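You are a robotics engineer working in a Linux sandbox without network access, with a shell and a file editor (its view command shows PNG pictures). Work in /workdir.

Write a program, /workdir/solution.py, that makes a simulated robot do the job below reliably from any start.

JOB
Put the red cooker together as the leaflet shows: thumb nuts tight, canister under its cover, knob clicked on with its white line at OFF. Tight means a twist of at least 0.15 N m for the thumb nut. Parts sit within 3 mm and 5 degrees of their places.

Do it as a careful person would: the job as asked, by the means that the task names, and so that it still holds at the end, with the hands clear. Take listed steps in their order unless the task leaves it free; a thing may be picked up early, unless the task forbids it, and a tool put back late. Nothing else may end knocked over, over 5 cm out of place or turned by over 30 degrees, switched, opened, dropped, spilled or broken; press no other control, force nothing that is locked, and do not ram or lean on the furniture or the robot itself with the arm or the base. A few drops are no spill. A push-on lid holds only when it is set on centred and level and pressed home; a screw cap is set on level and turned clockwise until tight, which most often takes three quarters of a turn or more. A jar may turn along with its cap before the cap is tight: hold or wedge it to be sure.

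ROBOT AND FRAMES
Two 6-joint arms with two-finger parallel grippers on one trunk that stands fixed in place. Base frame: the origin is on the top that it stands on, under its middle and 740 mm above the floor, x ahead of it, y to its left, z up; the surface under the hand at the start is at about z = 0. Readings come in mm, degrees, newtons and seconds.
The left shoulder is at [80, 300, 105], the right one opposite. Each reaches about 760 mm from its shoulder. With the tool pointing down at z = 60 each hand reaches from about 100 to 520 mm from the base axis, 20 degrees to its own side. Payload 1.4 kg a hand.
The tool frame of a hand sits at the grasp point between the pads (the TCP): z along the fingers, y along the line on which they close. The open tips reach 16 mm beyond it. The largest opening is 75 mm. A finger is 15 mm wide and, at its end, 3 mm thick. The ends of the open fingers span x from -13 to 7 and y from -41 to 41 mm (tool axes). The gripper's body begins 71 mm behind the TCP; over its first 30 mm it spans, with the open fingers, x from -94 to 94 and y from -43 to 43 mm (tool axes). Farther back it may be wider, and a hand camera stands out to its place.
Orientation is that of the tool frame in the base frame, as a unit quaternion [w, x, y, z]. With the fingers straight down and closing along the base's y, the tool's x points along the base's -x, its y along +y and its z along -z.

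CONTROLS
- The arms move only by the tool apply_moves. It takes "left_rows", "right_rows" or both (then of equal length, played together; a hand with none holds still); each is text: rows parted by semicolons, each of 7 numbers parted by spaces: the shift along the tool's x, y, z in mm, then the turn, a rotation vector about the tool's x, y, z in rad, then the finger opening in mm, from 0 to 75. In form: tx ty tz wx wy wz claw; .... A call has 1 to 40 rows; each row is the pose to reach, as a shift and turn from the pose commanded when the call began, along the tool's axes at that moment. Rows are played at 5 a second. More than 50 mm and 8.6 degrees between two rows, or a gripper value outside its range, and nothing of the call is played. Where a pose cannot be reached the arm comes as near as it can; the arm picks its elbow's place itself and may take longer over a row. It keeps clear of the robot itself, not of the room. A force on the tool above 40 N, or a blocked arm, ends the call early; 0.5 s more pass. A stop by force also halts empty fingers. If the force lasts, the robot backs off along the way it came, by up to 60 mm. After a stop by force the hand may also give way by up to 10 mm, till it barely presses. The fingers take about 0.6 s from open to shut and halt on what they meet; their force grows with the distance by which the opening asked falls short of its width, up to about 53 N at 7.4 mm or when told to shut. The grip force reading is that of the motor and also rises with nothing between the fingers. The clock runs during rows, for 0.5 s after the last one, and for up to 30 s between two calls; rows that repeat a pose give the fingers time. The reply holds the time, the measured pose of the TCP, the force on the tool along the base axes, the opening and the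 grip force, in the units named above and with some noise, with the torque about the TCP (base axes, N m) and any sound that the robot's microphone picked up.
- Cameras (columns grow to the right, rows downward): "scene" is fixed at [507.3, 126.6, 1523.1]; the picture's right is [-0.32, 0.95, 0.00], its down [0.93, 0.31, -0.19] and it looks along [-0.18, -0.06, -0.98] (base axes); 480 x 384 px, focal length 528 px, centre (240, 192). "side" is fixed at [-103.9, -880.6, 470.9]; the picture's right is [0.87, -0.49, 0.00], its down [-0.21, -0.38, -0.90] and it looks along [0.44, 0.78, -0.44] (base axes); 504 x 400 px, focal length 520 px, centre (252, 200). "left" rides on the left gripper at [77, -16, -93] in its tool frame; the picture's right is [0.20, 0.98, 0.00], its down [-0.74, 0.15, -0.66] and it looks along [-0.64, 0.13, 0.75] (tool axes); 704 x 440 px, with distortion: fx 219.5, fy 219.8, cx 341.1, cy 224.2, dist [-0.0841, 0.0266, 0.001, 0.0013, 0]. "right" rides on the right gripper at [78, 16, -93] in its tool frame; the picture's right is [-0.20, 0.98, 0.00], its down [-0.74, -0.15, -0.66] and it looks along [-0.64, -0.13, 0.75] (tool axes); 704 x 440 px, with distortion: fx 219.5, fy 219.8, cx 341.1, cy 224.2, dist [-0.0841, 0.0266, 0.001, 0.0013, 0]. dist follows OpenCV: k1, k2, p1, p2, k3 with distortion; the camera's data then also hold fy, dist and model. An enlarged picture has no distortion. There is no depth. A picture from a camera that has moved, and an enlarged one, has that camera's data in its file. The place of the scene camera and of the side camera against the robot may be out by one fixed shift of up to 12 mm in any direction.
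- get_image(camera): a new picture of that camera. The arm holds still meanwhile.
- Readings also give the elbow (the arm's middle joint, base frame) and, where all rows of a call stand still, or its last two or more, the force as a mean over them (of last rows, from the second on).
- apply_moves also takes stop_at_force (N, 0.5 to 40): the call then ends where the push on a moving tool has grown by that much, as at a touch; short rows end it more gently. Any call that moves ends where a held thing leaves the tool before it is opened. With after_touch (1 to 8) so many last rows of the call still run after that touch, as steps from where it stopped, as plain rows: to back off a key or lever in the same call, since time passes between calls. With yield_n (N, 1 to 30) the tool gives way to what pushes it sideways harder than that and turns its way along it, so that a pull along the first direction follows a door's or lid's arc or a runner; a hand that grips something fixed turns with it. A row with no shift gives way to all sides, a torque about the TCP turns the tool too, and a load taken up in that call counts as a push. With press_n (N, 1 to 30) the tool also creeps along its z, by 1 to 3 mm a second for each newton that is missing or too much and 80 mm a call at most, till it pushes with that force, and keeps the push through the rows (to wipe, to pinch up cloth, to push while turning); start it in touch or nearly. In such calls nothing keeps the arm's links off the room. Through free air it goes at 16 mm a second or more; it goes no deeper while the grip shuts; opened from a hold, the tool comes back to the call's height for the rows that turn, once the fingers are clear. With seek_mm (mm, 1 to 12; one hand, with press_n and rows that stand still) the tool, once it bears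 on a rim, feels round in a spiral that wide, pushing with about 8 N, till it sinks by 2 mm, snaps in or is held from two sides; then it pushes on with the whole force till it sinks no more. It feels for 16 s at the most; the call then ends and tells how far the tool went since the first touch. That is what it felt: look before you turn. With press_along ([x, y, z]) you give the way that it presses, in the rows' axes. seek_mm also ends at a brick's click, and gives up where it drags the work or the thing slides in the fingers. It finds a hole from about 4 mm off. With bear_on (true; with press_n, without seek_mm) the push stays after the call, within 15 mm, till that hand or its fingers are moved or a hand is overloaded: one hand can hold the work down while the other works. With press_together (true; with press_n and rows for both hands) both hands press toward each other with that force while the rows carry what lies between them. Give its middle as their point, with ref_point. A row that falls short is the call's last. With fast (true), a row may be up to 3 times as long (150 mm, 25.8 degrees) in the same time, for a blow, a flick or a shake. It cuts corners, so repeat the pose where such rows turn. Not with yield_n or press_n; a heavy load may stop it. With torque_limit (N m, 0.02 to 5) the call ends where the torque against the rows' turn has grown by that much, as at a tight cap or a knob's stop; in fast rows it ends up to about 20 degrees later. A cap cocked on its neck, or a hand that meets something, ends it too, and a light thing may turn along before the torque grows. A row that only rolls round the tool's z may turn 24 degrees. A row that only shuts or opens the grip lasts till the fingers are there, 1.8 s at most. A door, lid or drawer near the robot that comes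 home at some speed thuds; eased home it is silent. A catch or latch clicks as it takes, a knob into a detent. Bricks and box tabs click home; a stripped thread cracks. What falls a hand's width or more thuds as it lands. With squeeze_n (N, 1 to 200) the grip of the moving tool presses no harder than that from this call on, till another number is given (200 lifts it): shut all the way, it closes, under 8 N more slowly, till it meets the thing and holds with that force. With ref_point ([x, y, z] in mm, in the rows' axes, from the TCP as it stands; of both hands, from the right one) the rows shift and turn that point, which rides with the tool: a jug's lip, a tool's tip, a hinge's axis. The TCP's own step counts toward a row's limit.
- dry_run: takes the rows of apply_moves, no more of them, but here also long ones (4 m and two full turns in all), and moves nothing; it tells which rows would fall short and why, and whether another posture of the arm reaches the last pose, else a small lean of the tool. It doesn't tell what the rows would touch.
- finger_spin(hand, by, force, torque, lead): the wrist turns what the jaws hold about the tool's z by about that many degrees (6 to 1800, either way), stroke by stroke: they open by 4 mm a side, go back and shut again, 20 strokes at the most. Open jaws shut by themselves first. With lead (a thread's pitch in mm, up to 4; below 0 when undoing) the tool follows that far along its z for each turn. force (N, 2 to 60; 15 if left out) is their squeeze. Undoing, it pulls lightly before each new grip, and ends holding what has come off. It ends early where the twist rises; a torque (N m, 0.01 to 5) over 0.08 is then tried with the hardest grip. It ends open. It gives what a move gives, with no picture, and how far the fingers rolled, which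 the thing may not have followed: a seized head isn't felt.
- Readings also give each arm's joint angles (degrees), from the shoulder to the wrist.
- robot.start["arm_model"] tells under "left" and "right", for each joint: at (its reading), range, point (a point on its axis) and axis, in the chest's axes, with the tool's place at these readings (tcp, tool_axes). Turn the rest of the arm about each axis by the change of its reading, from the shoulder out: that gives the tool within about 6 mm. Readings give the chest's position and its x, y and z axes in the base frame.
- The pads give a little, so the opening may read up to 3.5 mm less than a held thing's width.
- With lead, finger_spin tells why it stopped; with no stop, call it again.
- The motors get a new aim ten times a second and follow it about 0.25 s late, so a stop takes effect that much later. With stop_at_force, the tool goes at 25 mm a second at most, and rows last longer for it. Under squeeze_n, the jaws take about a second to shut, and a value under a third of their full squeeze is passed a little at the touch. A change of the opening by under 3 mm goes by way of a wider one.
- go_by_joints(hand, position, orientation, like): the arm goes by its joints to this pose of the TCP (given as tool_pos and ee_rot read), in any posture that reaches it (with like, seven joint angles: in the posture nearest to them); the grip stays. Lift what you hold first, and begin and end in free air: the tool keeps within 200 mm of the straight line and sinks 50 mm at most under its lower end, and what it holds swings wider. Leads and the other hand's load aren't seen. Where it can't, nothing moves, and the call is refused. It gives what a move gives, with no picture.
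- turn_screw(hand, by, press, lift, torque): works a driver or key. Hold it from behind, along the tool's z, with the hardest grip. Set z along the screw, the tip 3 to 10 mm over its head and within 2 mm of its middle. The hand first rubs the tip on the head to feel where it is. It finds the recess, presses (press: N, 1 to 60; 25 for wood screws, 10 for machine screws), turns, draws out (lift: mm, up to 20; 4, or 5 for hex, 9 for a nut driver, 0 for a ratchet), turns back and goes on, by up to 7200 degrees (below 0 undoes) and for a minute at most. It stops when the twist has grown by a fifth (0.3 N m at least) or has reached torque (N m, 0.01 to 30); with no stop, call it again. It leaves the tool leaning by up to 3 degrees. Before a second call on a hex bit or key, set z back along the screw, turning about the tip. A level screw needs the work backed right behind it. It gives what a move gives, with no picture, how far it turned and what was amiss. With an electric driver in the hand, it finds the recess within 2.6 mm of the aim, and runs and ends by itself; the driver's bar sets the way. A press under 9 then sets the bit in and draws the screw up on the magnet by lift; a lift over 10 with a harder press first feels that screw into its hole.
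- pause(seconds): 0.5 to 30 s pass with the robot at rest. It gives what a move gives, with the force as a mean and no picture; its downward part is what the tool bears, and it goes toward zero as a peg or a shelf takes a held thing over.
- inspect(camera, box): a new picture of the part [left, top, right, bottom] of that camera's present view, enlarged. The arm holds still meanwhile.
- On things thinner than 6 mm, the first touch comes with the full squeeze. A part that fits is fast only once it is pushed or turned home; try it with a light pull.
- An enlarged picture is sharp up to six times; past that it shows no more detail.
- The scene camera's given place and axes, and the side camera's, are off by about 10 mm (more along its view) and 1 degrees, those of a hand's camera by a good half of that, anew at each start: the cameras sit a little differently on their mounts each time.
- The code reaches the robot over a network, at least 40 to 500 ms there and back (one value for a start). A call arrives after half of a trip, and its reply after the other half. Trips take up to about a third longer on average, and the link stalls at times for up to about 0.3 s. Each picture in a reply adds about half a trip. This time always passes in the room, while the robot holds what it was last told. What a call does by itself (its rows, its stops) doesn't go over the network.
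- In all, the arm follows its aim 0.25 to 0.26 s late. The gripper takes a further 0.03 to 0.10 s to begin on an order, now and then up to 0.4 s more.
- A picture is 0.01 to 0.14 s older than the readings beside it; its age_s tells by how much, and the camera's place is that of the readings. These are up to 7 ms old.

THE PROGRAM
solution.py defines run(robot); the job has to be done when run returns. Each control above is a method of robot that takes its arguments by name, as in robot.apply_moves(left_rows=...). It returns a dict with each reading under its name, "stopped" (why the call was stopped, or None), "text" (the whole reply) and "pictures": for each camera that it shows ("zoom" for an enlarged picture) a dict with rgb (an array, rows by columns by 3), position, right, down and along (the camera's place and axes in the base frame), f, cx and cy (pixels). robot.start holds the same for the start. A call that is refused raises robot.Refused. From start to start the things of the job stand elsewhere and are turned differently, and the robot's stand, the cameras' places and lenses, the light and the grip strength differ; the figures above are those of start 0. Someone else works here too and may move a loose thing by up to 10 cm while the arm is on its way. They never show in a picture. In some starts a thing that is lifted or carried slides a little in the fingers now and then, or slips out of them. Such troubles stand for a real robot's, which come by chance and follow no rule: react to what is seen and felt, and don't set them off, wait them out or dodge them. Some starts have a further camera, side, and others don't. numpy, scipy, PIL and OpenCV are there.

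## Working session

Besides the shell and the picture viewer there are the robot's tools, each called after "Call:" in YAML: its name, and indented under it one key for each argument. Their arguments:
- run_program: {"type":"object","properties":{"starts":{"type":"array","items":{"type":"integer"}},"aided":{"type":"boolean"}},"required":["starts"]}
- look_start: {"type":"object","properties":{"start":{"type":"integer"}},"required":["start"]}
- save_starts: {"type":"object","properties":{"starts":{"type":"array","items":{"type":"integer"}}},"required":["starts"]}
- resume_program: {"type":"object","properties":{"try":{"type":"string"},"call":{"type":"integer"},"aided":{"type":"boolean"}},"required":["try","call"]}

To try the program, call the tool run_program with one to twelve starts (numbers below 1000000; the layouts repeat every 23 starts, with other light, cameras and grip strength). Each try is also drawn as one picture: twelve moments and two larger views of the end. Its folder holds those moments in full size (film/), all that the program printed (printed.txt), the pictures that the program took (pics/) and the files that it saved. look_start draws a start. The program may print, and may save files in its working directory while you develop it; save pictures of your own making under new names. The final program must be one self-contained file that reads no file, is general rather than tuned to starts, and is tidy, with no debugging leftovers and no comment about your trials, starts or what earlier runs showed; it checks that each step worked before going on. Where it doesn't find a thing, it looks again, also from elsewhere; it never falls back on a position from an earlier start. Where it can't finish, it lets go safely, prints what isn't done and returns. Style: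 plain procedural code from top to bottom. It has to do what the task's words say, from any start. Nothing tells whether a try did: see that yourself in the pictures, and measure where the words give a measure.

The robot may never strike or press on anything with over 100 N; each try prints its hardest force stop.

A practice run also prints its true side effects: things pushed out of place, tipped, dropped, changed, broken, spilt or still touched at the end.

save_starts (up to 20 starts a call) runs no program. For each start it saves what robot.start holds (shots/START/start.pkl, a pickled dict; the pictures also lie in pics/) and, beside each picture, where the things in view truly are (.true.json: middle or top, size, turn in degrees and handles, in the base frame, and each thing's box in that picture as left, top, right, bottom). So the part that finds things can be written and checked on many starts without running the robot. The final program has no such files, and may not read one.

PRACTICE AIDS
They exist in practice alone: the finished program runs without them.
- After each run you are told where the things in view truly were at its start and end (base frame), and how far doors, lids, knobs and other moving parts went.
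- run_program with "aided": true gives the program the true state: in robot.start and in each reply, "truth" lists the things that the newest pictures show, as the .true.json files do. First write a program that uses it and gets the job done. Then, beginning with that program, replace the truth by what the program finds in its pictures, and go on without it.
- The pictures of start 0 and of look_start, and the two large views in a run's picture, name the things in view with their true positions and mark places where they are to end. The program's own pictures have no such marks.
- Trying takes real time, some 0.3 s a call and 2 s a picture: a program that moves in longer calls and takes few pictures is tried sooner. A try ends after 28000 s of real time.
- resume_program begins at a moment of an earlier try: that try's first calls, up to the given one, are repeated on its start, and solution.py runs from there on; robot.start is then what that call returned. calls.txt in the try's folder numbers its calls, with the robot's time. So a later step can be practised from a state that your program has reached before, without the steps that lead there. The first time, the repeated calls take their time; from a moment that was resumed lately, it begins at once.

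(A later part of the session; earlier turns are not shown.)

```bash
cd /workdir && cat build.sh && wc -l src/*.py dev/z_debug.py && cat src/a_geom.py src/b_fit.py
```

```text
#!/bin/bash
# build.sh final | build.sh [run call [experiment.py]]
cd /workdir; cat src/[a-y]_*.py > solution.py
[ "$1" = final ] && exit
cat dev/z_debug.py >> solution.py
if [ -n "$2" ]; then echo "RESUME = ('$1', $2)" >> solution.py; else echo "RESUME = None" >> solution.py; fi
[ -n "$ONLY" ] && echo "STEPS[:] = [s for s in STEPS if s[0].name.split()[-1] in '$ONLY'.split()]" >> solution.py
[ -n "$3" ] && cat dev/xl.py dev/$3 >> solution.py
python3 -c "import solution"
  209 src/a_geom.py
  122 src/b_fit.py
  154 src/c_parts.py
  105 src/d_arm.py
  115 src/e_room.py
  197 src/f_move.py
  203 src/g_look.py
  167 src/h_survey.py
  179 src/i_plan.py
  465 src/j_job.py
  103 dev/z_debug.py
 2019 total
"""Puts the red table cooker together in the order of its leaflet.

Every part has an edge model that is fitted to the pictures. The scene camera finds the parts,
the hand cameras guide each grip and each insertion, and every step is checked by sight.
Lengths are in mm, angles in degrees unless they are part of a twist, poses are 4 x 4 matrices.
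"""
import heapq
from types import SimpleNamespace as Record

import cv2
import numpy as np
from scipy.optimize import least_squares
from scipy.spatial import ConvexHull
from scipy.spatial.transform import Rotation

cv2.setNumThreads(1)


# ---------------------------------------------------------------- poses

EYE = np.eye(4)
UP = np.array([0.0, 0.0, 1.0])


def shift(x=0.0, y=0.0, z=0.0):
    T = EYE.copy()
    T[:3, 3] = x, y, z
    return T


def turn(axis, degrees):
    """The turn about coordinate axis 0, 1 or 2."""
    c, s = np.cos(np.radians(degrees)), np.sin(np.radians(degrees))
    i, j = (axis + 1) % 3, (axis + 2) % 3
    T = EYE.copy()
    T[i, i], T[i, j], T[j, i], T[j, j] = c, -s, s, c
    return T


def from_twist(v):
    """The pose for a shift v[:3] and a rotation vector v[3:] in radians."""
    T = shift(*v[:3])
    T[:3, :3] = cv2.Rodrigues(np.array(v[3:6], float))[0]
    return T


def to_twist(T):
    return np.r_[T[:3, 3], Rotation.from_matrix(T[:3, :3]).as_rotvec()]


def inv(T):
    out = EYE.copy()
    out[:3, :3] = T[:3, :3].T
    out[:3, 3] = -T[:3, :3].T @ T[:3, 3]
    return out


def carry(T, points):
    return np.asarray(points, float) @ T[:3, :3].T + T[:3, 3]


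def norm(v):
    return np.linalg.norm(v, axis=-1)


def unit(v):
    return v / np.maximum(norm(v), 1e-9)[..., None]


def wrap(degrees, period=360.0):
    return (degrees + period / 2) % period - period / 2


def yaw_of(T):
    return np.degrees(np.arctan2(T[1, 0] - T[0, 1], T[0, 0] + T[1, 1]))


def tilt_of(T):
    return np.degrees(np.arccos(np.clip(T[2, 2], -1, 1)))


def angle_of(T):
    return np.degrees(np.arccos(np.clip((np.trace(T[:3, :3]) - 1) / 2, -1, 1)))


def swing(a, b):
    """The shortest turn that takes direction a to direction b."""
    axis = np.cross(a, b)
    return from_twist(np.r_[0, 0, 0, unit(axis) * np.arctan2(norm(axis), np.dot(a, b))])


# ---------------------------------------------------------------- edge models
# A model holds points on its sharp edges with their directions and spacings, its cones (whose
# outline depends on the eye) and convex hulls that hide what lies behind them. An edge is "lit"
# (1 or -1) if its left or right side is known to be the brighter one.

def model(points=(), ways=(), steps=0.0, lit=0.0, cones=(), hulls=()):
    points = np.reshape(points, (-1, 3))
    each = np.ones(len(points))
    return Record(points=points, ways=np.reshape(ways, (-1, 3)), steps=steps * each, lit=lit * each,
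                  cones=list(cones), hulls=list(hulls))


def merge(*models):
    arrays = [np.concatenate([getattr(m, key) for m in models]) for key in ('points', 'ways', 'steps', 'lit')]
    return model(*arrays, [c for m in models for c in m.cones], [h for m in models for h in m.hulls])


def moved(m, T):
    back = inv(T)
    return model(carry(T, m.points), m.ways @ T[:3, :3].T, m.steps, m.lit,
                 [(T @ c[0], *c[1:]) for c in m.cones], [h @ back for h in m.hulls])


def portion(m, keep):
    """The model with only those edges whose points pass the test."""
    k = keep(m.points)
    return model(m.points[k], m.ways[k], m.steps[k], m.lit[k], [c for c in m.cones if keep(c[0][None, :3, 3])[0]], m.hulls)


def line(a, b, step, lit=0):
    a, b = np.array(a, float), np.array(b, float)
    n = max(1, round(norm(b - a) / step))
    along = (np.arange(n)[:, None] + 0.5) / n
    return model(a + along * (b - a), np.tile(unit(b - a), (n, 1)), step, lit)


def loop(outline, z, step, lit=0):
    return merge(*[line([*a, z], [*b, z], step, lit) for a, b in zip(outline, np.roll(outline, -1, 0))])


def solid(outline, z0, z1):
    """A prism without edges, over a convex outline that runs counter-clockwise."""
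    a = np.array(outline, float)
    out = unit(np.roll(a, -1, 0) - a) @ [[0, -1], [1, 0]]
    sides = np.c_[out, np.zeros(len(a)), -(out * a).sum(1)]
    return model(hulls=[np.r_[sides, [[0, 0, 1, -z1], [0, 0, -1, z0]]]])


def cage(outline, z0, z1, step):
    return merge(loop(outline, z0, step), loop(outline, z1, step), *[line([*p, z0], [*p, z1], step) for p in outline])


def prism(outline, z0, z1, step):
    return merge(solid(outline, z0, z1), cage(outline, z0, z1, step))


def rect(x0, x1, y0, y1):
    return [(x0, y0), (x1, y0), (x1, y1), (x0, y1)]


def walls(x0, x1, y0, y1, thick, z0, z1, step):
    """Four walls inside a rectangle."""
    inner = x0 + thick, x1 - thick, y0 + thick, y1 - thick
    sides = (x0, inner[0], y0, y1), (inner[1], x1, y0, y1), (x0, x1, y0, inner[2]), (x0, x1, inner[3], y1)
    return merge(cage(rect(x0, x1, y0, y1), z0, z1, step), cage(rect(*inner), z0, z1, step),
                 *[solid(rect(*side), z0, z1) for side in sides])


def circle(r, z, step):
    n = max(8, round(2 * np.pi * r / step))
    a = np.arange(n) * 2 * np.pi / n
    return model(np.c_[r * np.cos(a), r * np.sin(a), np.full(n, z)], np.c_[-np.sin(a), np.cos(a), np.zeros(n)], step)


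def cone(r0, z0, r1, z1, step, rims=(0, 1)):
    a = np.arange(20) * np.pi / 10
    slope = (r1 - r0) / (z1 - z0)
    sides = np.c_[np.cos(a), np.sin(a), np.full(20, -slope), np.full(20, slope * z0 - 0.987 * r0)]
    body = model(cones=[(EYE, r0, z0, r1, z1, step)], hulls=[np.r_[sides, [[0, 0, 1, -z1], [0, 0, -1, z0]]]])
    return merge(body, *[circle(*((r0, z0), (r1, z1))[k], step) for k in rims])


def hull(points):
    return model(hulls=[np.unique(ConvexHull(points).equations.round(6), axis=0)])


def rounded(x0, x1, y0, y1, z0, z1, r, step):
    """A box with rounded edges: these show only where they form its outline."""
    middle, half = np.array([x0 + x1, y0 + y1, z0 + z1]) / 2, np.array([x1 - x0, y1 - y0, z1 - z0]) / 2 - r
    signs = np.array([[x, y, z] for x in (-1, 1) for y in (-1, 1) for z in (-1, 1)])
    box = hull([middle + s * (half + r * axis) for s in signs for axis in np.eye(3)])
    box.cones = [(shift(*(middle + s * half)) @ swing(UP, np.eye(3)[k]), r, 0, r, 2 * half[k], step)
                 for k in range(3) for s in signs if s[k] < 0 and (k == 2 or s[2] > 0)]
    return box


def edges_from(m, eye):
    """The model's sharp edges together with its cones' outlines as seen from the eye."""
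    lines = [m]
    for T, r0, z0, r1, z1, step in m.cones:
        x, y, z = carry(inv(T), eye)
        ratio = (r0 + (r1 - r0) * (z - z0) / (z1 - z0)) / max(np.hypot(x, y), 1e-6)
        if abs(ratio) < 1:
            for a in np.arctan2(y, x) + np.arccos(ratio) * np.array([1, -1]):
                ends = carry(T, [[r * np.cos(a), r * np.sin(a), h] for r, h in ((r0, z0), (r1, z1))])
                lines.append(line(*ends, step))
    return merge(*lines)


def hidden(hulls, points, eye, skin=0.15):
    """Which points lie behind one of the hulls."""
    out = np.zeros(len(points), bool)
    for planes in hulls:
        a = planes[:, :3] @ points.T + planes[:, 3:] + skin
        b = (planes[:, :3] @ eye + planes[:, 3] + skin)[:, None]
        t = a / (a - b + 1e-12)
        out |= np.where(a > b, t, 0).max(0, initial=0) < np.where(a <= b, t, 1).min(0, initial=1)
    return out


# ---------------------------------------------------------------- pictures and model fitting

def make_view(picture):
    """A picture without distortion, with the camera's pose as the robot gives it."""
    T = shift(*picture['position'])
    T[:3, :3] = Rotation.from_matrix(np.c_[picture['right'], picture['down'], picture['along']]).as_matrix()
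    rgb = np.ascontiguousarray(picture['rgb'])
    return Record(rgb=rgb, T=T, f=picture['f'], centre=np.array([picture['cx'], picture['cy']]) - 0.5,
                  size=np.array(rgb.shape[1::-1]), slopes={})


def project(view, points):
    """Pixels of points given in the camera's frame."""
    return view.centre + view.f * points[..., :2] / np.maximum(points[..., 2:], 1e-3)


def slopes(view, blur):
    """Per pixel: the colour gradient's outer product in units of the grain, and the brightness gradient."""
    if blur not in view.slopes:
        smooth = cv2.GaussianBlur(np.sqrt(view.rgb.astype(np.float32) + 4), (0, 0), blur)
        gx, gy = cv2.Scharr(smooth, -1, 1, 0), cv2.Scharr(smooth, -1, 0, 1)
        ones = np.ones((1, 3), np.float32)
        tensor = cv2.merge([cv2.transform(a * b, ones) for a, b in ((gx, gx), (gx, gy), (gy, gy))])
        grain = np.median(tensor[::3, ::3, 0] + tensor[::3, ::3, 2]) + (0.6 / blur) ** 2
        view.slopes[blur] = tensor / np.float32(grain), cv2.merge([cv2.transform(g, ones) for g in (gx, gy)])
    return view.slopes[blur]


def edge_strength(view, blur, pixels, normals, lit):
    """How steep the picture is across each normal at the pixels, and how well that marks an edge (0 to 1)."""
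    t, g = [cv2.remap(layer, pixels.astype(np.float32), None, cv2.INTER_LINEAR) for layer in slopes(view, blur)]
    nx, ny = normals[:, :1].astype(np.float32), normals[:, 1:].astype(np.float32)
    across = np.maximum(t[..., 0] * nx * nx + 2 * t[..., 1] * nx * ny + t[..., 2] * ny * ny, 0)
    aligned = np.square(np.square(across / (t[..., 0] + t[..., 2] + 1e-6)))
    right_way = lit[:, None] * (g[..., 0] * nx + g[..., 1] * ny) <= 0
    return np.sqrt(across), across / (across + 25) * aligned * right_way


def visible_edges(view, m, T, blockers=()):
    """The edge points of a model at pose T in the camera's frame that show, past the blockers' hulls."""
    eye = inv(T)[:3, 3]
    e = edges_from(m, eye)
    seen = carry(T, e.points)
    pixels = project(view, seen)
    along = project(view, seen + 0.1 * e.ways @ T[:3, :3].T) - pixels
    k = np.flatnonzero((seen[:, 2] > 25) & (pixels > 3).all(1) & (pixels < view.size - 4).all(1))
    k = k[~hidden(m.hulls, e.points[k], eye)]
    k = k[~hidden(blockers, seen[k], np.zeros(3))]
    return Record(points=e.points[k], pixels=pixels[k], normals=unit(along[k]) @ [[0, 1], [-1, 0]],
                  weights=np.minimum(1, 10 * norm(along[k]) * e.steps[k] / 4), lit=e.lit[k])


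def edge_peaks(view, edges, reach, blur):
    """The best few edges in the picture across each model edge: their offsets in pixels and their worth."""
    spacing = max(1.0, blur * 0.7)
    offsets = np.arange(-np.ceil(reach / spacing) - 1, np.ceil(reach / spacing) + 2) * spacing
    steep, worth = edge_strength(view, blur, edges.pixels[:, None] + offsets[:, None] * edges.normals[:, None],
                                 edges.normals, edges.lit)
    before, here, after = steep[:, :-2], steep[:, 1:-1], steep[:, 2:]
    worth = worth[:, 1:-1] * ((here > before) & (here >= after))
    places = offsets[1:-1] + spacing * np.clip(0.5 * (after - before) / (2 * here - before - after + 1e-6), -1, 1)
    best = np.argsort(-worth, axis=1)[:, :4]
    return np.take_along_axis(places, best, 1), np.take_along_axis(worth, best, 1)


def match(view, m, T, blockers=(), reach=1.5):
    """The share of the model's visible edges that the picture confirms."""
    edges = visible_edges(view, m, T, blockers)
    if len(edges.points) < 8:
        return 0.0
    places, worth = edge_peaks(view, edges, 2 * reach, 1.2)
    return float(np.average((worth * np.exp(-0.5 * (places / reach) ** 2)).max(1), weights=edges.weights))


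def slide(view, m, T, reach, blockers=(), count=1):
    """Swing the model about the camera, by up to reach pixels, to where its edges match best."""
    edges = visible_edges(view, m, T, blockers)
    if len(edges.points) < 8:
        return [(0.0, T)]
    blur = 1.2 if reach <= 24 else 2.0 if reach <= 60 else 3.5
    grid = np.arange(-(reach // (1.3 * blur)), reach // (1.3 * blur) + 1) * 1.3 * blur
    shifts = np.stack(np.meshgrid(grid, grid), -1).reshape(-1, 2)
    k = np.unique(np.linspace(0, len(edges.points) - 1, 250).astype(int))
    worth = edge_strength(view, blur, edges.pixels[k, None] + shifts, edges.normals[k], edges.lit[k])[1]
    scores = (edges.weights[k] @ worth / edges.weights[k].sum()).reshape(len(grid), -1)
    peaks = np.where(scores >= cv2.dilate(scores, np.ones((3, 3))), scores, 0).ravel()
    middle = edges.pixels.mean(0) - view.centre
    return [(peaks[i], swing(np.r_[middle, view.f], np.r_[middle + shifts[i], view.f]) @ T)
            for i in np.argsort(-peaks)[:count]]


def stiffness(mm, degrees):
    """The information matrix of a twist known to within so many mm and degrees (one value or three of each)."""
    return np.diag(np.r_[np.ones(3) * mm, np.radians(np.ones(3) * degrees)] ** -2.0)


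def refine(view, m, T, reaches=(12, 6, 3), blockers=(), prior=None, trust=None):
    """Fit the model's pose in the camera's frame to the edges. Gives the pose and its information matrix."""
    prior = T if prior is None else prior
    trust = stiffness(20, 10) if trust is None else trust
    normal_matrix = np.zeros((6, 6))
    for reach in reaches:
        edges = visible_edges(view, m, T, blockers)
        if len(edges.points) < 8:
            break
        places, worth = edge_peaks(view, edges, reach, 2.0 if reach > 8 else 1.2)
        for spread in reach * np.array([0.6, 0.5, 0.4, 0.33, 0.28]):
            seen = carry(T, edges.points)
            misses = places - ((project(view, seen) - edges.pixels) * edges.normals).sum(1)[:, None]
            votes = worth * np.exp(-0.5 * (misses / spread) ** 2)
            total = votes.sum(1)
            miss = (votes * misses).sum(1) / (total + 1e-9)
            weight = edges.weights * total / (total + 0.25) / (1.5 + spread) ** 2
            pull = view.f / seen[:, 2:] * np.c_[edges.normals, -(edges.normals * seen[:, :2]).sum(1) / seen[:, 2]]
            pull = pull @ T[:3, :3]
            J = np.c_[pull, np.cross(edges.points, pull)]
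            normal_matrix = J.T @ (J * weight[:, None])
            T = T @ from_twist(np.linalg.solve(normal_matrix + trust,
                                               J.T @ (weight * miss) + trust @ to_twist(inv(T) @ prior)))
    return T, normal_matrix
```

```bash
cd /workdir && cat src/c_parts.py src/d_arm.py
```

```text
# ---------------------------------------------------------------- the parts

BOARD = 8.0
DECK = 60.0
FLOOR = DECK + 3
STUDS = [(62, 62), (-62, -62)]
BAY = shift(158.8, 30.7)
SPINDLE = shift(159, -93)
ROUND = 15
LEANS = np.arange(-65, 71, 5)


def peg(r, z0, z1, tip_r, taper):
    return merge(cone(r, z0, r, z1 - taper, 1, (0,)), cone(r, z1 - taper, tip_r, z1, 1, (1,)))


def pegs_shape():
    return merge(peg(8.9, 62, 81.8, 6.5, 4.8), *[moved(peg(3, 62, 72.4, 2, 3.1), shift(*xy)) for xy in STUDS])


def cooker_shape():
    yoke = [prism(rect(x0, x1, -66.7, -61.8), 11, z, 2)
            for x0, x1, z in ((-27.6, -17.7, 43.5), (-17.7, 17.7, 23.3), (17.7, 27.6, 43.5))]
    bay = merge(walls(-46.8, 46.8, -90.7, 90.7, 3.5, 11, 71.7, 3), prism(rect(-19.8, 19.8, 79.2, 87.2), 11, 37.8, 2), *yoke)
    valve = merge(rounded(-47.1, 46.6, -30, 32.9, 8, 72.6, 5.2, 3), peg(3, 72.6, 82.8, 1.8, 2.8),
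                  loop([(-30, -5.1), (-23, 0), (-30, 5.1)], 72.8, 1))
    return merge(rounded(-111.5, 112, -122.6, 122.6, 8, 62, 5.2, 3), walls(-111, 111, -111, 111, 3.1, 62, 67.7, 3),
                 pegs_shape(), moved(bay, BAY), moved(valve, SPINDLE))


def pan_shape():
    outer = rect(58.4, 97.6, -6.6, 6.6)
    socket = merge(solid(outer, 3, 17), loop(outer, 17, 1.2, 1), loop(rect(60.8, 95.2, -4.2, 4.2), 17, 1.2, -1))
    return merge(walls(-105, 105, -105, 105, 2, 0, 22, 3), solid(rect(-105, 105, -105, 105), 0, 3), circle(11.4, 3, 1.5),
                 *[moved(circle(4.3, 3, 1.2), shift(*xy)) for xy in STUDS],
                 *[moved(socket, turn(2, a)) for a in (0, 90, 180, 270)])


def nut_shape():
    return merge(cone(13, 7, 13, 18, 1), cone(8, 0, 8, 7, 1), circle(3.25, 18, 0.7), circle(3.25, 0, 0.7))


def base_shape():
    return merge(cone(22.1, 0, 22.1, 9, 1.5), cone(28, 9, 28, 18, 1.5), cone(18, 18, 18, 23.5, 1.5),
                 cone(18, 23.5, 16.5, 25, 1.5, (1,)), circle(9.5, 25, 1.2), circle(9.5, 0, 1.2))


def ring_shape():
    return merge(cone(29, 0, 29, 14, 1.5), circle(18.55, 14, 1.5), circle(18.55, 0, 1.5))


def cap_shape():
    return merge(cone(17.5, 0, 17.5, 8.5, 1.5), cone(29, 8.5, 29, 16, 1.5))


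def prong_shape():
    blade = prism([(-2, 0), (26, 0), (28, 2), (28, 46), (22, 52), (-4, 52), (-4, 2)], -2.95, 2.95, 1.2)
    arm = prism([(-28, 44), (-4, 31), (-4, 52), (-28, 52)], -2.95, 2.95, 1.2)
    m = merge(blade, arm)
    real = (abs(m.points[:, 0] + 4) > 0.1) | (m.points[:, 1] < 31)
    return moved(model(m.points[real], m.ways[real], 1.2, hulls=m.hulls), turn(0, 90))


def knob_shape():
    return merge(cone(19, 0, 16, 11.2, 1.2), rounded(-17.9, 17.9, -5.8, 5.8, 9.2, 26.2, 2.5, 1),
                 loop(rect(-17, -3, -1.5, 1.5), 26.4, 0.6, 1))


def canister_shape():
    return moved(merge(cone(25, -45.7, 25, 70.4, 2), cone(25, 70.4, 24, 77.5, 2, ()), circle(25, 37.9, 2), circle(25, 54.4, 2),
                       cone(25, -48.5, 25, -45.7, 2, ()), cone(18.2, -58.5, 25, -48.5, 2, ()),
                       cone(15.2, -69.4, 15.2, -58.5, 1.5, (0,)), cone(2, -77.5, 2, -69.4, 1)), turn(0, -90))


def cover_shape():
    return merge(prism(rect(-47, 47, -91, 91), 6, 8.4, 3), solid(rect(-42, 42, -86, 86), 0, 6),
                 rounded(-5.8, 5.8, -27.8, 27.8, 7.4, 26, 3, 1.2))


def all_round(T, step):
    return [turn(2, a) @ T for a in range(0, 360, step)]


def both_ways(*poses):
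    return [T @ turn(2, a) for T in poses for a in (0, 180)]


def grip_at(pinch, lean):
    """The tool's pose with the pads' middle at the pinch, closing along its y, the tips equally low at any lean."""
    T = turn(1, 180 - lean) @ shift(1, 0, -9.5)
    lowest = carry(T, [[6.1, 0, 15.2], [0.5, 0, 16], [-5.1, 0, 15.2]])[:, 2].min()
    return pinch @ shift(z=-6.5 - lowest) @ T


def kind(name, shape, paint, period, count=1, lies=(), proof=0.47, guide=None, play=0.0, entry=0.0, peek=0.0, slop=(2.4, 2.4),
         proud=0.0, tip=0, pinches=()):
    """What is known of a part. Turned about its z by the period it looks the same. It also lies rolled about its x.

    It counts as found if the share proof of its edges shows. The guide is the part that centres it. It is lined up
    at the height peek over its seat and engages at the height entry, from as far off as the slop (along its x
    and y). Until it is screwed or pressed home, it stands proud by so much. The fingers open by play to let go
    of it, and with up to tip degrees of lean it then rights itself. Its pinches come in groups, each with its width
    there, the best first.
    """
    middle = (shape.points.min(0) + shape.points.max(0)) / 2
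    corners = shape.points[ConvexHull(shape.points).vertices]
    rests = [turn(0, roll) @ shift(*-middle) for roll in (0, *lies)]
    grips = [(grip_at(pinch, lean), width, ((lean - 8) / 22) ** 2 + rank)
             for rank, (width, group) in enumerate(pinches) for pinch in group for lean in LEANS]
    return Record(name=name, shape=shape, paint=paint, period=period, count=count, proof=proof, guide=guide, play=play,
                  entry=entry, peek=peek or entry + 12, slop=slop, proud=proud, tip=tip, middle=middle, corners=corners,
                  radius=norm(corners - middle).max(), rests=[shift(z=-carry(T, corners)[:, 2].min()) @ T for T in rests],
                  spins=np.array(all_round(EYE, period)), grips=np.array([g[0] for g in grips]),
                  widths=np.array([g[1] for g in grips]), dislike=np.array([g[2] for g in grips]))


def from_aside(height, rolls, out=0.0):
    """Pinches along a part's x, for when it lies rolled about that axis."""
    return both_ways(*[shift(z=height) @ turn(0, -roll) @ shift(z=out) @ ACROSS for roll in rolls])


ACROSS = turn(2, 90)
COOKER = kind('cooker', cooker_shape(), 'red', 360, proof=0.3)
PAN = kind('drip pan', pan_shape(), 'black', 180, guide=COOKER, play=12, entry=13, peek=16,
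           pinches=[(2, both_ways(*[turn(2, a) @ shift(x, 104, 14.5) for a in (0, 90) for x in (-26, 26)]))])
NUT = kind('thumb nut', nut_shape(), 'brass', ROUND, count=2, lies=(90, 180, 54), proof=0.44, guide=COOKER, play=14,
           entry=9.5, tip=25, slop=(1.2, 1.2), proud=6.3,
           pinches=[(26, [shift(z=13)]), (26, [shift(z=12.5) @ turn(1, roll) for roll in (90, -90)])])
BASE = kind('burner base', base_shape(), 'steel', ROUND, guide=COOKER, play=12, entry=19, pinches=[(56, [shift(z=13.5)])])
RING = kind('flame ring', ring_shape(), 'brass', ROUND, guide=BASE, play=12, entry=7, pinches=[(58, [shift(z=10.5)])])
CAP = kind('burner cap', cap_shape(), 'black', ROUND, guide=RING, play=12, entry=9, pinches=[(58, [shift(z=14.5)])])
PRONG = kind('pot prong', prong_shape(), 'black', 360, count=4, lies=(90, -90), proof=0.58, guide=PAN, play=12, entry=14,
             slop=(3, 1.5), pinches=[(5.9, both_ways(shift(11, 0, 38))), (56, from_aside(46, (0,))),
                                     (5.9, both_ways(shift(-8, 0, 43))), (56, from_aside(45, (90, -90), 5))])
KNOB = kind('control knob', knob_shape(), 'black', 360, lies=(110, -110, 180), proof=0.52, guide=COOKER, play=14,
            entry=10, tip=40, slop=(1.2, 1.2), proud=5,
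            pinches=[(11.6, both_ways(shift(z=20))), (35.8, from_aside(20, (0,))), (35.8, from_aside(17, (90, -90)))])
CANISTER = kind('gas canister', canister_shape(), 'blue', 360, guide=COOKER, play=6, entry=25, peek=67,
                pinches=[(50, both_ways(*[shift(0, y, 2) @ ACROSS for y in ys])) for ys in ([8], [-20, 36])])
COVER = kind('canister cover', cover_shape(), 'red', 180, guide=COOKER, play=14, entry=6, slop=(2, 2),
             pinches=[(55.6, [shift(z=18)]), (11.6, [shift(z=18) @ ACROSS])])

# The steps of the leaflet: each part with its seats in the cooker's frame.
STEPS = [(PAN, [shift(z=DECK)]),
         (NUT, [shift(*xy, FLOOR) for xy in STUDS]),
         (BASE, [shift(z=FLOOR)]),
         (RING, [shift(z=FLOOR + 18)]),
         (CAP, [shift(z=FLOOR + 23.5)]),
         (PRONG, all_round(shift(66, 0, FLOOR), 90)),
         (KNOB, [SPINDLE @ shift(z=72.8)]),
         (CANISTER, [BAY @ shift(0, -0.5, 41)]),
         (COVER, [BAY @ shift(z=66)])]


# ---------------------------------------------------------------- the arms' kinematics and bulk

LOWEST = np.array([-148.0, -88, 14, -88, 2, -118])
HIGHEST = np.array([148.0, 118, 175, 88, 178, 118])
READY = np.array([0.0, 25, 73, 82, 90, 0])  # about here the tool's position reads truest


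def links(side, q):
    """The frames of the shoulder, the elbow, the forearm's end, the wrist and the tool. Side is 1 (left) or -1."""
    shoulder = shift(60, 300 * side, 105) @ turn(2, -side * q[0]) @ shift(20) @ turn(1, q[1])
    elbow = shoulder @ shift(z=264) @ turn(1, q[2])
    forearm = elbow @ shift(-60, 0, 245) @ turn(1, q[3])
    wrist = forearm @ shift(z=73.3) @ turn(0, -side * (q[4] - 90))
    return shoulder, elbow, forearm, wrist, wrist @ turn(2, -side * q[5]) @ shift(44, 0, 167)


def joints_for(side, T):
    """The joint angles for one tool pose or a stack of them. Beyond reach the elbow's angle leaves its range."""
    x, y, z = np.moveaxis(T[..., :3, 3] - T[..., :3, :3] @ [44, 0, 167] - [60, 300 * side, 105], -1, 0)
    bearing = np.arctan2(y, x)
    cos, sin = np.cos(bearing)[..., None], np.sin(bearing)[..., None]
    out, across = cos * T[..., 0, :3] + sin * T[..., 1, :3], cos * T[..., 1, :3] - sin * T[..., 0, :3]
    pitch = np.arctan2(out[..., 2], T[..., 2, 2]) % (2 * np.pi)
    r, h = np.hypot(x, y) - 20 - 73.3 * np.sin(pitch), z - 73.3 * np.cos(pitch)
    stretch = (r * r + h * h - 264 ** 2 - 252.24 ** 2) / (2 * 264 * 252.24)
    bend = np.arccos(np.clip(stretch, -1, 1))
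    lift = np.arctan2(r, h) - np.arctan2(252.24 * np.sin(bend), 264 + 252.24 * np.cos(bend))
    elbow = bend + np.arctan2(60, 245) - np.maximum(stretch - 1, 0)
    return np.degrees(np.stack([-side * bearing, lift, elbow, pitch - lift - elbow,
                                np.pi / 2 + side * np.arcsin(np.clip(across[..., 2], -1, 1)),
                                -side * np.arctan2(across[..., 0], across[..., 1])], -1))


def leeway(q):
    """How far each joint stays from the ends of its range."""
    return np.minimum(q - LOWEST, HIGHEST - q)


def folded(bearing):
    return np.array([bearing, -55, 138, 25, 90, 0.0])


def finger_edges(gap):
    corners = [((6.1, 0, 15.4), (6.5, 0, -12)), ((6.1, 0, 15.4), (-5.1, 0, 15.3)), ((-5.1, 0, 15.3), (-21, 0, -4.9)),
               ((6.5, 2.95, 15.4), (6.8, 7.7, -11.8)), ((6.8, 7.7, -11.8), (7.1, 19.4, -40))]
    return merge(*[line(*(np.array(pair) + [0, gap / 2, 0]) * [1, s, 1], 0.8) for pair in corners for s in (1, -1)])


def finger_hulls(gap):
    """The fingers and the gripper's body, a little oversize, as things that hide others."""
    tip = np.array([[x, y, z] for z, back, thick in ((17, -7, 4), (-13, -29, 9)) for x in (back, 8) for y in (-1, thick)])
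    root = np.array([[x, y, z] for z, back, thick in ((-11, -27, 9), (-60, -90, 31)) for x in (back, 8) for y in (-1, thick)])
    return merge(*[hull((piece + [0, gap / 2, 0]) * [1, s, 1]) for piece in (tip, root) for s in (1, -1)],
                 solid(rect(-110, 12, -gap / 2 - 34, gap / 2 + 34), -100, -55))


def beads(a, b, count):
    """Balls (x, y, z, radius) in a row."""
    return np.linspace(a, b, count)


def hand_balls(side, gap):
    finger = np.r_[beads([4.3, 1.6, 13.5, 2.5], [2, 4, -12, 5], 6), beads([0, 6, -23, 7], [-4, 12, -50, 13], 3),
                   beads([-3.6, 1.6, 13.5, 2.5], [-32, 6, -28, 7], 9), beads([-44, 9, -38, 10], [-95, 11, -56, 13], 5),
                   beads([-5, 13, -63, 15], [-65, 13, -63, 15], 3)]
    finger[:, 1] += gap / 2
    body = [[x, y, -82, 24] for x in (-15, -44, -73) for y in (-22, 22)]
    return np.r_[finger, finger * [1, -1, 1, 1], body, beads([-44, 0, -110, 38], [-44, 0, -190, 38], 3),
                 beads([10, -5 * side, -116, 16], [82, -16 * side, -99, 25], 3)]


def placed_balls(T, balls):
    return np.c_[carry(T, balls[:, :3]), balls[:, 3]]


def arm_balls(side, q, hand):
    """Balls that cover the foot and the upper arm, the forearm, and the hand."""
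    shoulder, elbow, forearm, _, tool = links(side, q)
    return (np.r_[beads([60, 300 * side, 20, 42], [60, 300 * side, 60, 42], 2),
                  placed_balls(shoulder, np.r_[[[4, 0, 0, 62]], beads([0, 0, 40, 37], [0, 0, 264, 37], 7)])],
            np.r_[placed_balls(elbow, beads([-50, 0, 0, 45], [-60, 0, 245, 40], 6)),
                  placed_balls(forearm, np.array([[-68.0, 0, 66, 48]]))],
            placed_balls(tool, hand))


def wrapped(balls):
    """A convex hull round some balls."""
    out = unit(np.delete(np.indices((3, 3, 3)).reshape(3, -1).T - 1.0, 13, 0))
    return model(hulls=[np.c_[out, -(out @ balls[:, :3].T + balls[:, 3]).max(1)]])


def bundle(hulls):
    """Convex hulls packed for clearance."""
    return np.concatenate(hulls), np.cumsum([0] + [len(h) for h in hulls[:-1]])


def clearance(balls, packed):
    planes, firsts = packed
    return (np.maximum.reduceat(planes[:, :3] @ balls[:, :3].T + planes[:, 3:], firsts) - balls[:, 3]).min()


def separation(a, b):
    return (norm(a[:, None, :3] - b[:, :3]) - a[:, 3:] - b[:, 3]).min()
```

```bash
cd /workdir && cat src/j_job.py | head -420
```

```text
# ---------------------------------------------------------------- close looks

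TILTS = [turn(2, a) @ turn(0, 16) @ turn(2, -a) for a in range(0, 360, 60)]


def level(T, kind):
    """The pose set upright about the part's middle."""
    return shift(*carry(T, kind.middle)) @ turn(2, yaw_of(T)) @ shift(*-kind.middle)


def unrolled(T):
    """A canister's pose, rolled about its axis until its z points up as far as it can."""
    return T @ turn(1, np.degrees(np.arctan2(T[2, 0], T[2, 2])))


def viewpoint(arm, kind, T, grip, height):
    """Joint angles from which to look at a part: over its grip, but aside where it would show edge-on."""
    return hover(arm, T @ grip @ shift(y=-40 * arm.side * on_edge(kind, T) * abs(grip[1, 1])), height)


def look_at(arm, thing, reach):
    """Find a thing's pose with a hand's camera, within reach mm of where it is thought to be."""
    kind, centre = thing.kind, shift(*thing.kind.middle)
    view = snap(arm, carry(thing.T, kind.corners), reach + 4)
    swings, trust = [EYE], stiffness(reach, 8)
    if reach > 6:
        swings += [shift(z=7), shift(z=-7), *[D for D in TILTS if not on_edge(kind, thing.T)]]
        swings += [turn(2, a) for a in (-8, -3, 3, 8) if kind.period != ROUND]
        swings += [D @ turn(2, 180) for D in swings if kind.period == 360]
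    if on_edge(kind, thing.T):
        trust = stiffness(reach, (2, 2, 8)) if reach > 6 else stiffness(2, 1)
    guesses = [thing.T @ centre @ D @ inv(centre) for D in swings]
    m, behind = showing(kind, thing.T), [t for t in (cell.cooker, *mounted()) if t is not thing]
    fit = sight(view, m, guesses, reach, trust, behind, keep=len(guesses) // 3 + 2)
    if kind is CANISTER:
        fit.T = unrolled(fit.T)
    if tilt_of(fit.T) < 25 and not on_edge(kind, thing.T):
        upright = sight(view, m, [level(fit.T, kind)], 2, stiffness(5, (0.7, 0.7, 5)), behind, keep=1)
        fit = upright if upright.score > fit.score - 0.05 else fit
    if fit.score < (0.38 if reach > 6 else 0.3):
        forget(thing)
        raise Setback(f'the {kind.name} is not where it was')
    thing.T = by_holes(view, fit.T, behind) if kind is PAN and reach > 6 else fit.T


def holds(arm):
    return max(arm.width - 5, 1.2) < finger_gap(arm) < arm.width + 3


def look_in_hand(arm, also=np.zeros((0, 3))):
    """Find how the held thing lies in the fingers. Gives the picture, which also takes in the further points."""
    kind, pads, behind = arm.held.kind, tool(arm) @ shift(z=9.5), [cell.cooker, *mounted()]
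    if not holds(arm):
        raise Setback(f'the {kind.name} is not in the fingers')
    view = snap(arm, np.r_[carry(tool(arm) @ arm.grip, kind.corners), also], 8)
    guesses = [pads @ turn(1, a) @ shift(z=-9.5) @ arm.grip for a in (0, -5, 5, -12, 12)]
    slid = sight(view, kind.shape, guesses, 8, stiffness(1 if kind is PRONG and arm.width < 10 else 4, 4), behind)
    kept = sight(view, kind.shape, [tool(arm) @ arm.first_grip], 1, stiffness(0.6, 0.5), behind, keep=0)
    fit = slid if slid.score > kept.score + 0.05 else kept
    if fit.score < 0.25:
        raise Setback(f'the {kind.name} does not lie in the fingers as it should')
    if kind is CANISTER:
        fit.T = guesses[0] @ unrolled(inv(guesses[0]) @ fit.T)
    arm.grip = inv(tool(arm)) @ fit.T
    if fit is slid:
        arm.first_grip = arm.grip
    return view


def in_pan(points):
    return abs(points[..., :2]).max(-1) < 106


def look_at_cooker(arm, seat, reach, screen):
    """Find the cooker's pose as this arm has it in its present posture, past the thing that screens the seat."""
    m = assembly()
    broad = screen.kind is PAN or screen.kind is COVER
    if not broad:
        m = portion(m, lambda points: in_pan(points) == in_pan(seat[:3, 3]))
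    view = snap(arm, carry(cell.cooker.T, m.points), 5)
    depth = 1.5 if broad else reach / 2
    guesses = [cell.cooker.T @ seat @ shift(z=h) for h in (0, -depth, depth)]
    fit = sight(view, moved(m, inv(seat)), guesses, reach, stiffness((reach, reach, depth), (0.5, 0.5, 1)), [screen])
    if 0 < fit.score < 0.25:
        raise Setback('the cooker is not where it was')
    set_cooker(fit.T @ inv(seat))


def look_at_seat(arm, seat, reach):
    """Find the held thing and the cooker, and then, close up, the very feature that is to take the thing."""
    thing, kind = arm.held, arm.held.kind
    look_at_cooker(arm, seat, reach, thing)
    view = look_in_hand(arm, carry(cell.cooker.T @ seat, kind.corners))
    if kind.radius < 50:
        guide = next(t for t in (cell.cooker, *mounted()) if t.kind is kind.guide)
        m = moved(guide.kind.shape, inv(cell.cooker.T @ seat) @ guide.T)
        m = portion(m, lambda points: norm(points[:, :2]) < kind.radius)
        fit = sight(view, m, [cell.cooker.T @ seat], 1, stiffness((1.2, 1.2, 0.05), 0.02),
                    [t for t in (thing, *mounted()) if t is not guide], keep=0)
        set_cooker(fit.T @ inv(seat))


def off_seat(kind, T, seat):
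    """How far a part at pose T is from its seat: sideways, upward at its highest corner, and in degrees."""
    D = inv(cell.cooker.T @ seat) @ T
    twist = 0 if kind.period == ROUND else wrap(yaw_of(D), kind.period)
    D = unrolled(D) if kind is CANISTER else D
    return np.array([norm((carry(D, kind.middle) - kind.middle)[:2]), (carry(D, kind.corners) - kind.corners)[:, 2].max(),
                     np.hypot(twist, tilt_of(D))])


def entered(kind, T, seat):
    """Whether a part at pose T has gone into its seat, or as far onto its peg as it goes freely."""
    return (off_seat(kind, T, seat) < [5, 0.45 * kind.proud + 0.55 * kind.entry, 6]).all()


def sits(arm, thing, seat):
    """Whether a hand's camera shows the thing in its seat."""
    kind = thing.kind
    thing.T = cell.cooker.T @ seat
    look_at_cooker(arm, seat, 5, thing)
    thing.T = cell.cooker.T @ seat
    view = snap(arm, carry(thing.T, kind.corners), 12)
    m, behind = showing(kind, thing.T), [cell.cooker, *mounted()]
    home = sight(view, m, [thing.T], 1, stiffness(1, 0.5), behind, keep=0)
    astray = sight(view, m, [thing.T @ shift(z=h) for h in (0, kind.entry / 2, kind.entry)], 6, stiffness(5, 6), behind)
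    fit = astray if astray.score > home.score + 0.1 else home
    thing.T = fit.T
    limits = [3 + kind.radius / 100, min(0.6 * kind.entry, 2 + kind.radius / 20), 4]
    return fit.score > 0.25 and (off_seat(kind, thing.T, seat) < limits).all()


# ---------------------------------------------------------------- picking up and putting down

def sink(arm, goal, step, push, steer=False):
    """Lower the tool onto a pose in steps, until it is there or bears on something and lags by push mm. Gives the height left."""
    height = left = tool(arm)[2, 3] - goal[2, 3]
    bears = False
    while left > 0.6 and left - height < (push if bears else 3 * push):
        height = height - 2 if left - height > 2 else max(height - step, min(height - 2, 0))
        miss = glide(arm, shift(z=height) @ goal, 4)
        bears, left = left - height + miss[2] < 0.6 or push_on(arm) > 9, height - miss[2]
        if steer and miss[2] > -2:
            make_up(arm, miss * [0.7, 0.7, 0])
    return left


def rise(arm, height):
    """Go straight up, as far as the joints allow."""
    start = tool(arm)
    follow(arm, [above(arm, start, h) for h in np.linspace(0, height, int(height / 5) + 2)[1:]], 10)


def grasp(plan):
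    arm, thing, kind = plan.arm, plan.thing, plan.thing.kind
    depth = carry(thing.T, kind.corners)[:, 2].max() - carry(thing.T @ plan.grip, [0, 0, 16])[2]
    near = above(arm, thing.T @ plan.grip, min(depth, 20) + 8)
    if on_edge(kind, thing.T):
        travel(arm, near)
    settle(arm, pose_at(arm, near))
    look_at(arm, thing, 5)
    if sink(arm, thing.T @ plan.grip, 8, 4, steer=True) > 5:
        raise Setback(f'the fingers do not get round the {kind.name}')
    arm.width = plan.width
    set_gap(arm, 0, squeeze_n=200)
    if not holds(arm):
        raise Setback(f'the fingers missed the {kind.name}')
    grip = inv(tool(arm)) @ thing.T
    pinch = grip @ plan.grip
    squared = shift(pinch[0, 3], 0, pinch[2, 3]) @ swing(pinch[:3, 1], EYE[1, :3]) @ shift(*-pinch[:3, 3]) @ grip
    arm.held, arm.grip, arm.first_grip, thing.place = thing, squared, squared, None


def lift(arm):
    rise(arm, lift_of(arm.held.kind, arm.held.T) + 15)
    look_in_hand(arm)


def best_spin(plan):
    """Which of the ways to set the held thing at the plan's end suits the hand best."""
    arm = plan.arm
    for grip in inv(arm.grip), plan.grip:
        cost, end = put_costs(arm, plan.thing, plan.end, plan.seated, (plan.tipped @ grip)[None], np.array([arm.width]))
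        if cost[0] < np.inf:
            return inv(plan.end) @ end[0]
    raise Setback(f'there is no room to put the {plan.thing.kind.name} down')


def let_go(arm):
    thing = arm.held
    thing.T = tool(arm) @ arm.grip
    set_gap(arm, arm.width + thing.kind.play)
    arm.held = None


def set_down(plan):
    arm = plan.arm
    end = plan.end @ best_spin(plan) @ plan.tipped
    travel(arm, hover(arm, end @ inv(arm.grip), 34))
    look_in_hand(arm)
    goal = end @ inv(arm.grip)
    settle(arm, shift(z=16) @ goal)
    sink(arm, shift(z=-12) @ goal, 4, 3.5)
    let_go(arm)
    rise(arm, 40)


# ---------------------------------------------------------------- fitting a part

TIGHT = 0.24
NUDGES = np.array([(0, 0), (0, 0), (-1, 0), (0, 1), (0, -1), (1, 0), (-1, 1), (-1, -1), (1, 1), (1, -1), (-2, 0), (2, 0), (0, 2), (0, -2)])


def engage(arm, seat):
    """Lower the held thing into its seat. Where it stays on the rim, lift it and try again a little aside."""
    thing, kind = arm.held, arm.held.kind

    def goal(height, nudge=(0, 0)):
        return cell.cooker.T @ seat @ shift(*nudge, height) @ inv(arm.grip)

    if kind is PAN:
        inward = unit((cell.cooker.T - goal(0))[:2, 3])
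        travel(arm, hover(arm, shift(*55 * inward) @ goal(0), 50))
    else:
        travel(arm, hover(arm, goal(0), kind.peek + 16))
    look_at_seat(arm, seat, 10)
    for nudge in NUDGES * kind.slop:
        settle(arm, pose_at(arm, above(arm, goal(0), kind.peek)))
        look_at_seat(arm, seat, 3)
        swoop(arm, goal(kind.entry + 2.5, nudge), 0.45 if kind.radius < 50 else 0.7)
        sink(arm, goal(kind.proud - 2, nudge), 6, 3.5)
        unloaded = cell.cooker.T
        look_at_cooker(arm, seat, 4, thing)
        look_in_hand(arm)
        if entered(kind, tool(arm) @ arm.grip, seat):
            return
        set_cooker(unloaded)
        rise(arm, kind.peek - 4)
    raise Setback(f'the {kind.name} does not go into its place')


def twist_on(arm):
    """The torque with which the work holds against a clockwise turn."""
    return cell.reply[arm.name + '_moment'][2]


def stroke_range(arm, nut, seat, grip):
    """The angles about the stud, from the first to the last, through which the hand can turn a nut."""
    packed = obstacles(without=[nut])

    def fits(a):
        T = cell.cooker.T @ seat @ turn(2, a) @ grip
        return strain(arm, T, 8) + crowding(arm, T, 26 + NUT.play, packed) < 7

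    first = last = 0
    for _ in range(10):
        last -= 15 * (first - last < 150 and fits(last - 15))
        first += 15 * (first - last < 150 and fits(first + 15))
    return first, min(last, first - 30)


def screw(arm, seat, grip):
    """Run the held nut down its stud, stroke by stroke with a light grip, and tighten it with a hard one."""
    nut, upright = arm.held, cell.cooker.T @ seat
    first, last = stroke_range(arm, nut, seat, grip)
    centres = {a: (tool(arm) @ arm.grip)[:3, 3] for a in (first, last)}

    def pose(a):
        centre = centres[last] + (centres[first] - centres[last]) * (a - last) / (first - last)
        return shift(*centre - upright[:3, 3]) @ upright @ turn(2, a)

    def sweep(a, b, gap, wait, hold=grip, **options):
        arm.gap = gap
        way = [pose(c) @ hold for c in [a] * wait + list(np.linspace(a, b, int(abs(b - a) / 15.1) + 2)[1:]) + [b]]
        if not follow(arm, joints_at(arm, np.array(way)), 60, fast=True, **options):
            raise Setback(f'the {arm.name} arm was held up')
        return way[-1][:3, 3] - tool(arm)[:3, 3]

    def find_centre(a):
        nut.T = pose(a)
        look_at(arm, nut, 6)
        centres[a] = middle_of(nut) - NUT.middle

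    nut.T, arm.held = tool(arm) @ arm.grip, None
    sweep(0, last, 0, 0, inv(arm.grip), squeeze_n=18)
    idle, wide = [0.08], arm.width + NUT.play
    for stroke in range(int(360 * (NUT.proud + 3) / (first - last)) + 4):
        if stroke % 4 == 0:
            set_gap(arm, wide)
            find_centre(last)
        miss = sweep(last, first, wide, 3)
        make_up(arm, 0.8 * miss)
        if stroke % 4 == 0:
            find_centre(first)
        if stroke % 4 == 0 or norm(miss) > 2:
            sweep(first, first, wide, 0)
        sweep(first, first - 2.5, 0, 3, squeeze_n=200)
        a, twists = first - 2.5, [twist_on(arm) - np.median(idle)]
        while 0.08 < twists[-1] < TIGHT and len(twists) < 14:
            sweep(a, a - 1.2, 0, 0)
            a -= 1.2
            twists.append(twist_on(arm) - np.median(idle))
        if twists[-1] >= TIGHT or (len(twists) == 14 and np.median(twists[7:]) > 0.18):
            set_gap(arm, wide)
            return
        idle.append(min(twist_on(arm), 0.16))
        sweep(a, last, 0, 0, squeeze_n=18)
    raise Setback('the thumb nut does not come tight')


def click_on(arm):
    """Press the held knob down its spindle until it snaps in, and let go of it."""
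    start, arm.held.T, arm.held = tool(arm), tool(arm) @ arm.grip, None
    for depth in range(3, 19, 3):
        glide(arm, shift(z=-depth) @ start, 3)
        if 'snap' in cell.reply['text'] or push_on(arm) > 22:
            break
    glide(arm, tool(arm))
    set_gap(arm, arm.width + KNOB.play)


def insert(plan):
    """Fit the held thing, let go of it and see that it sits as it should."""
    arm, thing, kind = plan.arm, plan.thing, plan.thing.kind
    if plan.begun and kind.proud:
        seat = min(plan.seat @ kind.spins, key=lambda T: angle_of(inv(cell.cooker.T @ T) @ thing.T))
    else:
        lift(arm)
        seat = plan.seat @ best_spin(plan)
        engage(arm, seat)
    if kind is NUT:
        screw(arm, seat, plan.grip)
    elif kind is KNOB:
        click_on(arm)
    else:
        let_go(arm)
    rise(arm, 45 if kind is CANISTER else 28)
    thing.T = cell.cooker.T @ seat
    if kind is PRONG:
        travel(arm, viewpoint(arm, kind, thing.T, plan.grip, 45))
    if not sits(arm, thing, seat):
        raise Setback(f'the {kind.name} does not sit in its place')
    thing.place = seat


def move_part(kind, seats):
    """Take one part to its seat, or to a better place on the way there."""
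    set_cooker(shift(*cell.cooker.T[:2, 3]) @ turn(2, yaw_of(cell.cooker.T)))
    if not loose(kind):
        raise Setback(f'no {kind.name} is to be seen')
    plan = plan_step(kind, seats)
    if plan.cost == np.inf:
        raise Setback(f'no hand can bring the {kind.name} to its place')
    arm, thing = plan.arm, plan.thing
    thing.T = plan.start
    park(other(arm))
    arm.gap = wide_gap(kind, thing.T, plan.width)
    travel(arm, viewpoint(arm, kind, thing.T, plan.grip, 55))
    if over_cooker(thing.T[:3, 3]):
        look_at_cooker(arm, shift(*carry(inv(cell.cooker.T), thing.T[:3, 3])), 10, thing)
    look_at(arm, thing, 20)
    plan.begun = plan.seated and entered(kind, thing.T, plan.seat)
    if plan.begun and not kind.proud and sits(arm, thing, plan.seat):
        thing.place = plan.seat
    elif thing.place is not None or (norm((thing.T - plan.start)[:3, 3]) < 12 and angle_of(inv(thing.T) @ plan.start) < 8):
        grasp(plan)
        if plan.seated:
            insert(plan)
        else:
            lift(arm)
            set_down(plan)


def stow(arm):
    """Set down what a hand still holds: where it came from, on the free spot that suits it best, or else just below."""
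    thing, kind, grips = arm.held, arm.held.kind, inv(arm.grip)[None]
    spots = [T for rest in kind.rests for T in free_spots(thing, rest)]
    spots = [thing.T] * (kind is not PRONG) + sorted(spots, key=lambda T: grip_costs(arm, kind, T, grips, 15)[0][0])[:20]
    costs = [put_costs(arm, thing, T, False, grips, np.array([arm.width]))[0][0] + 3 * (T is not thing.T) for T in spots]
    if min(costs, default=np.inf) < np.inf:
        set_down(Record(arm=arm, thing=thing, end=spots[np.argmin(costs)], tipped=EYE, grip=grips[0], seated=False))
    else:
        sink(arm, shift(z=-tool(arm)[2, 3]) @ tool(arm), 6, 3.5)
        let_go(arm)
        rise(arm, 40)


def clear_hands():
    """Empty both hands and lift them clear."""
    ask('pause', seconds=1)
    for arm in cell.arms:
        if arm.held and not holds(arm):
            forget(arm.held)
            arm.held = None
        if arm.held:
            rise(arm, 30)
            stow(arm)
        elif tool(arm)[2, 2] < -0.3:
            set_gap(arm, max(arm.gap, finger_gap(arm) + 8))
            rise(arm, 40)


def do_step(kind, seats):
    """Fill the seats. After a setback, clear the hands and look round anew."""
    upset = False
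    for _ in range(5 * len(seats) + 6):
        try:
            if upset:
                clear_hands()
            if upset or missing(kind):
                survey([kind])
            upset = False
            move_part(kind, seats)
        except Setback as setback:
            print(f'Setback: {setback}.')
            upset = True
            for arm in cell.arms:
                arm.failures.append(tool(arm))
```

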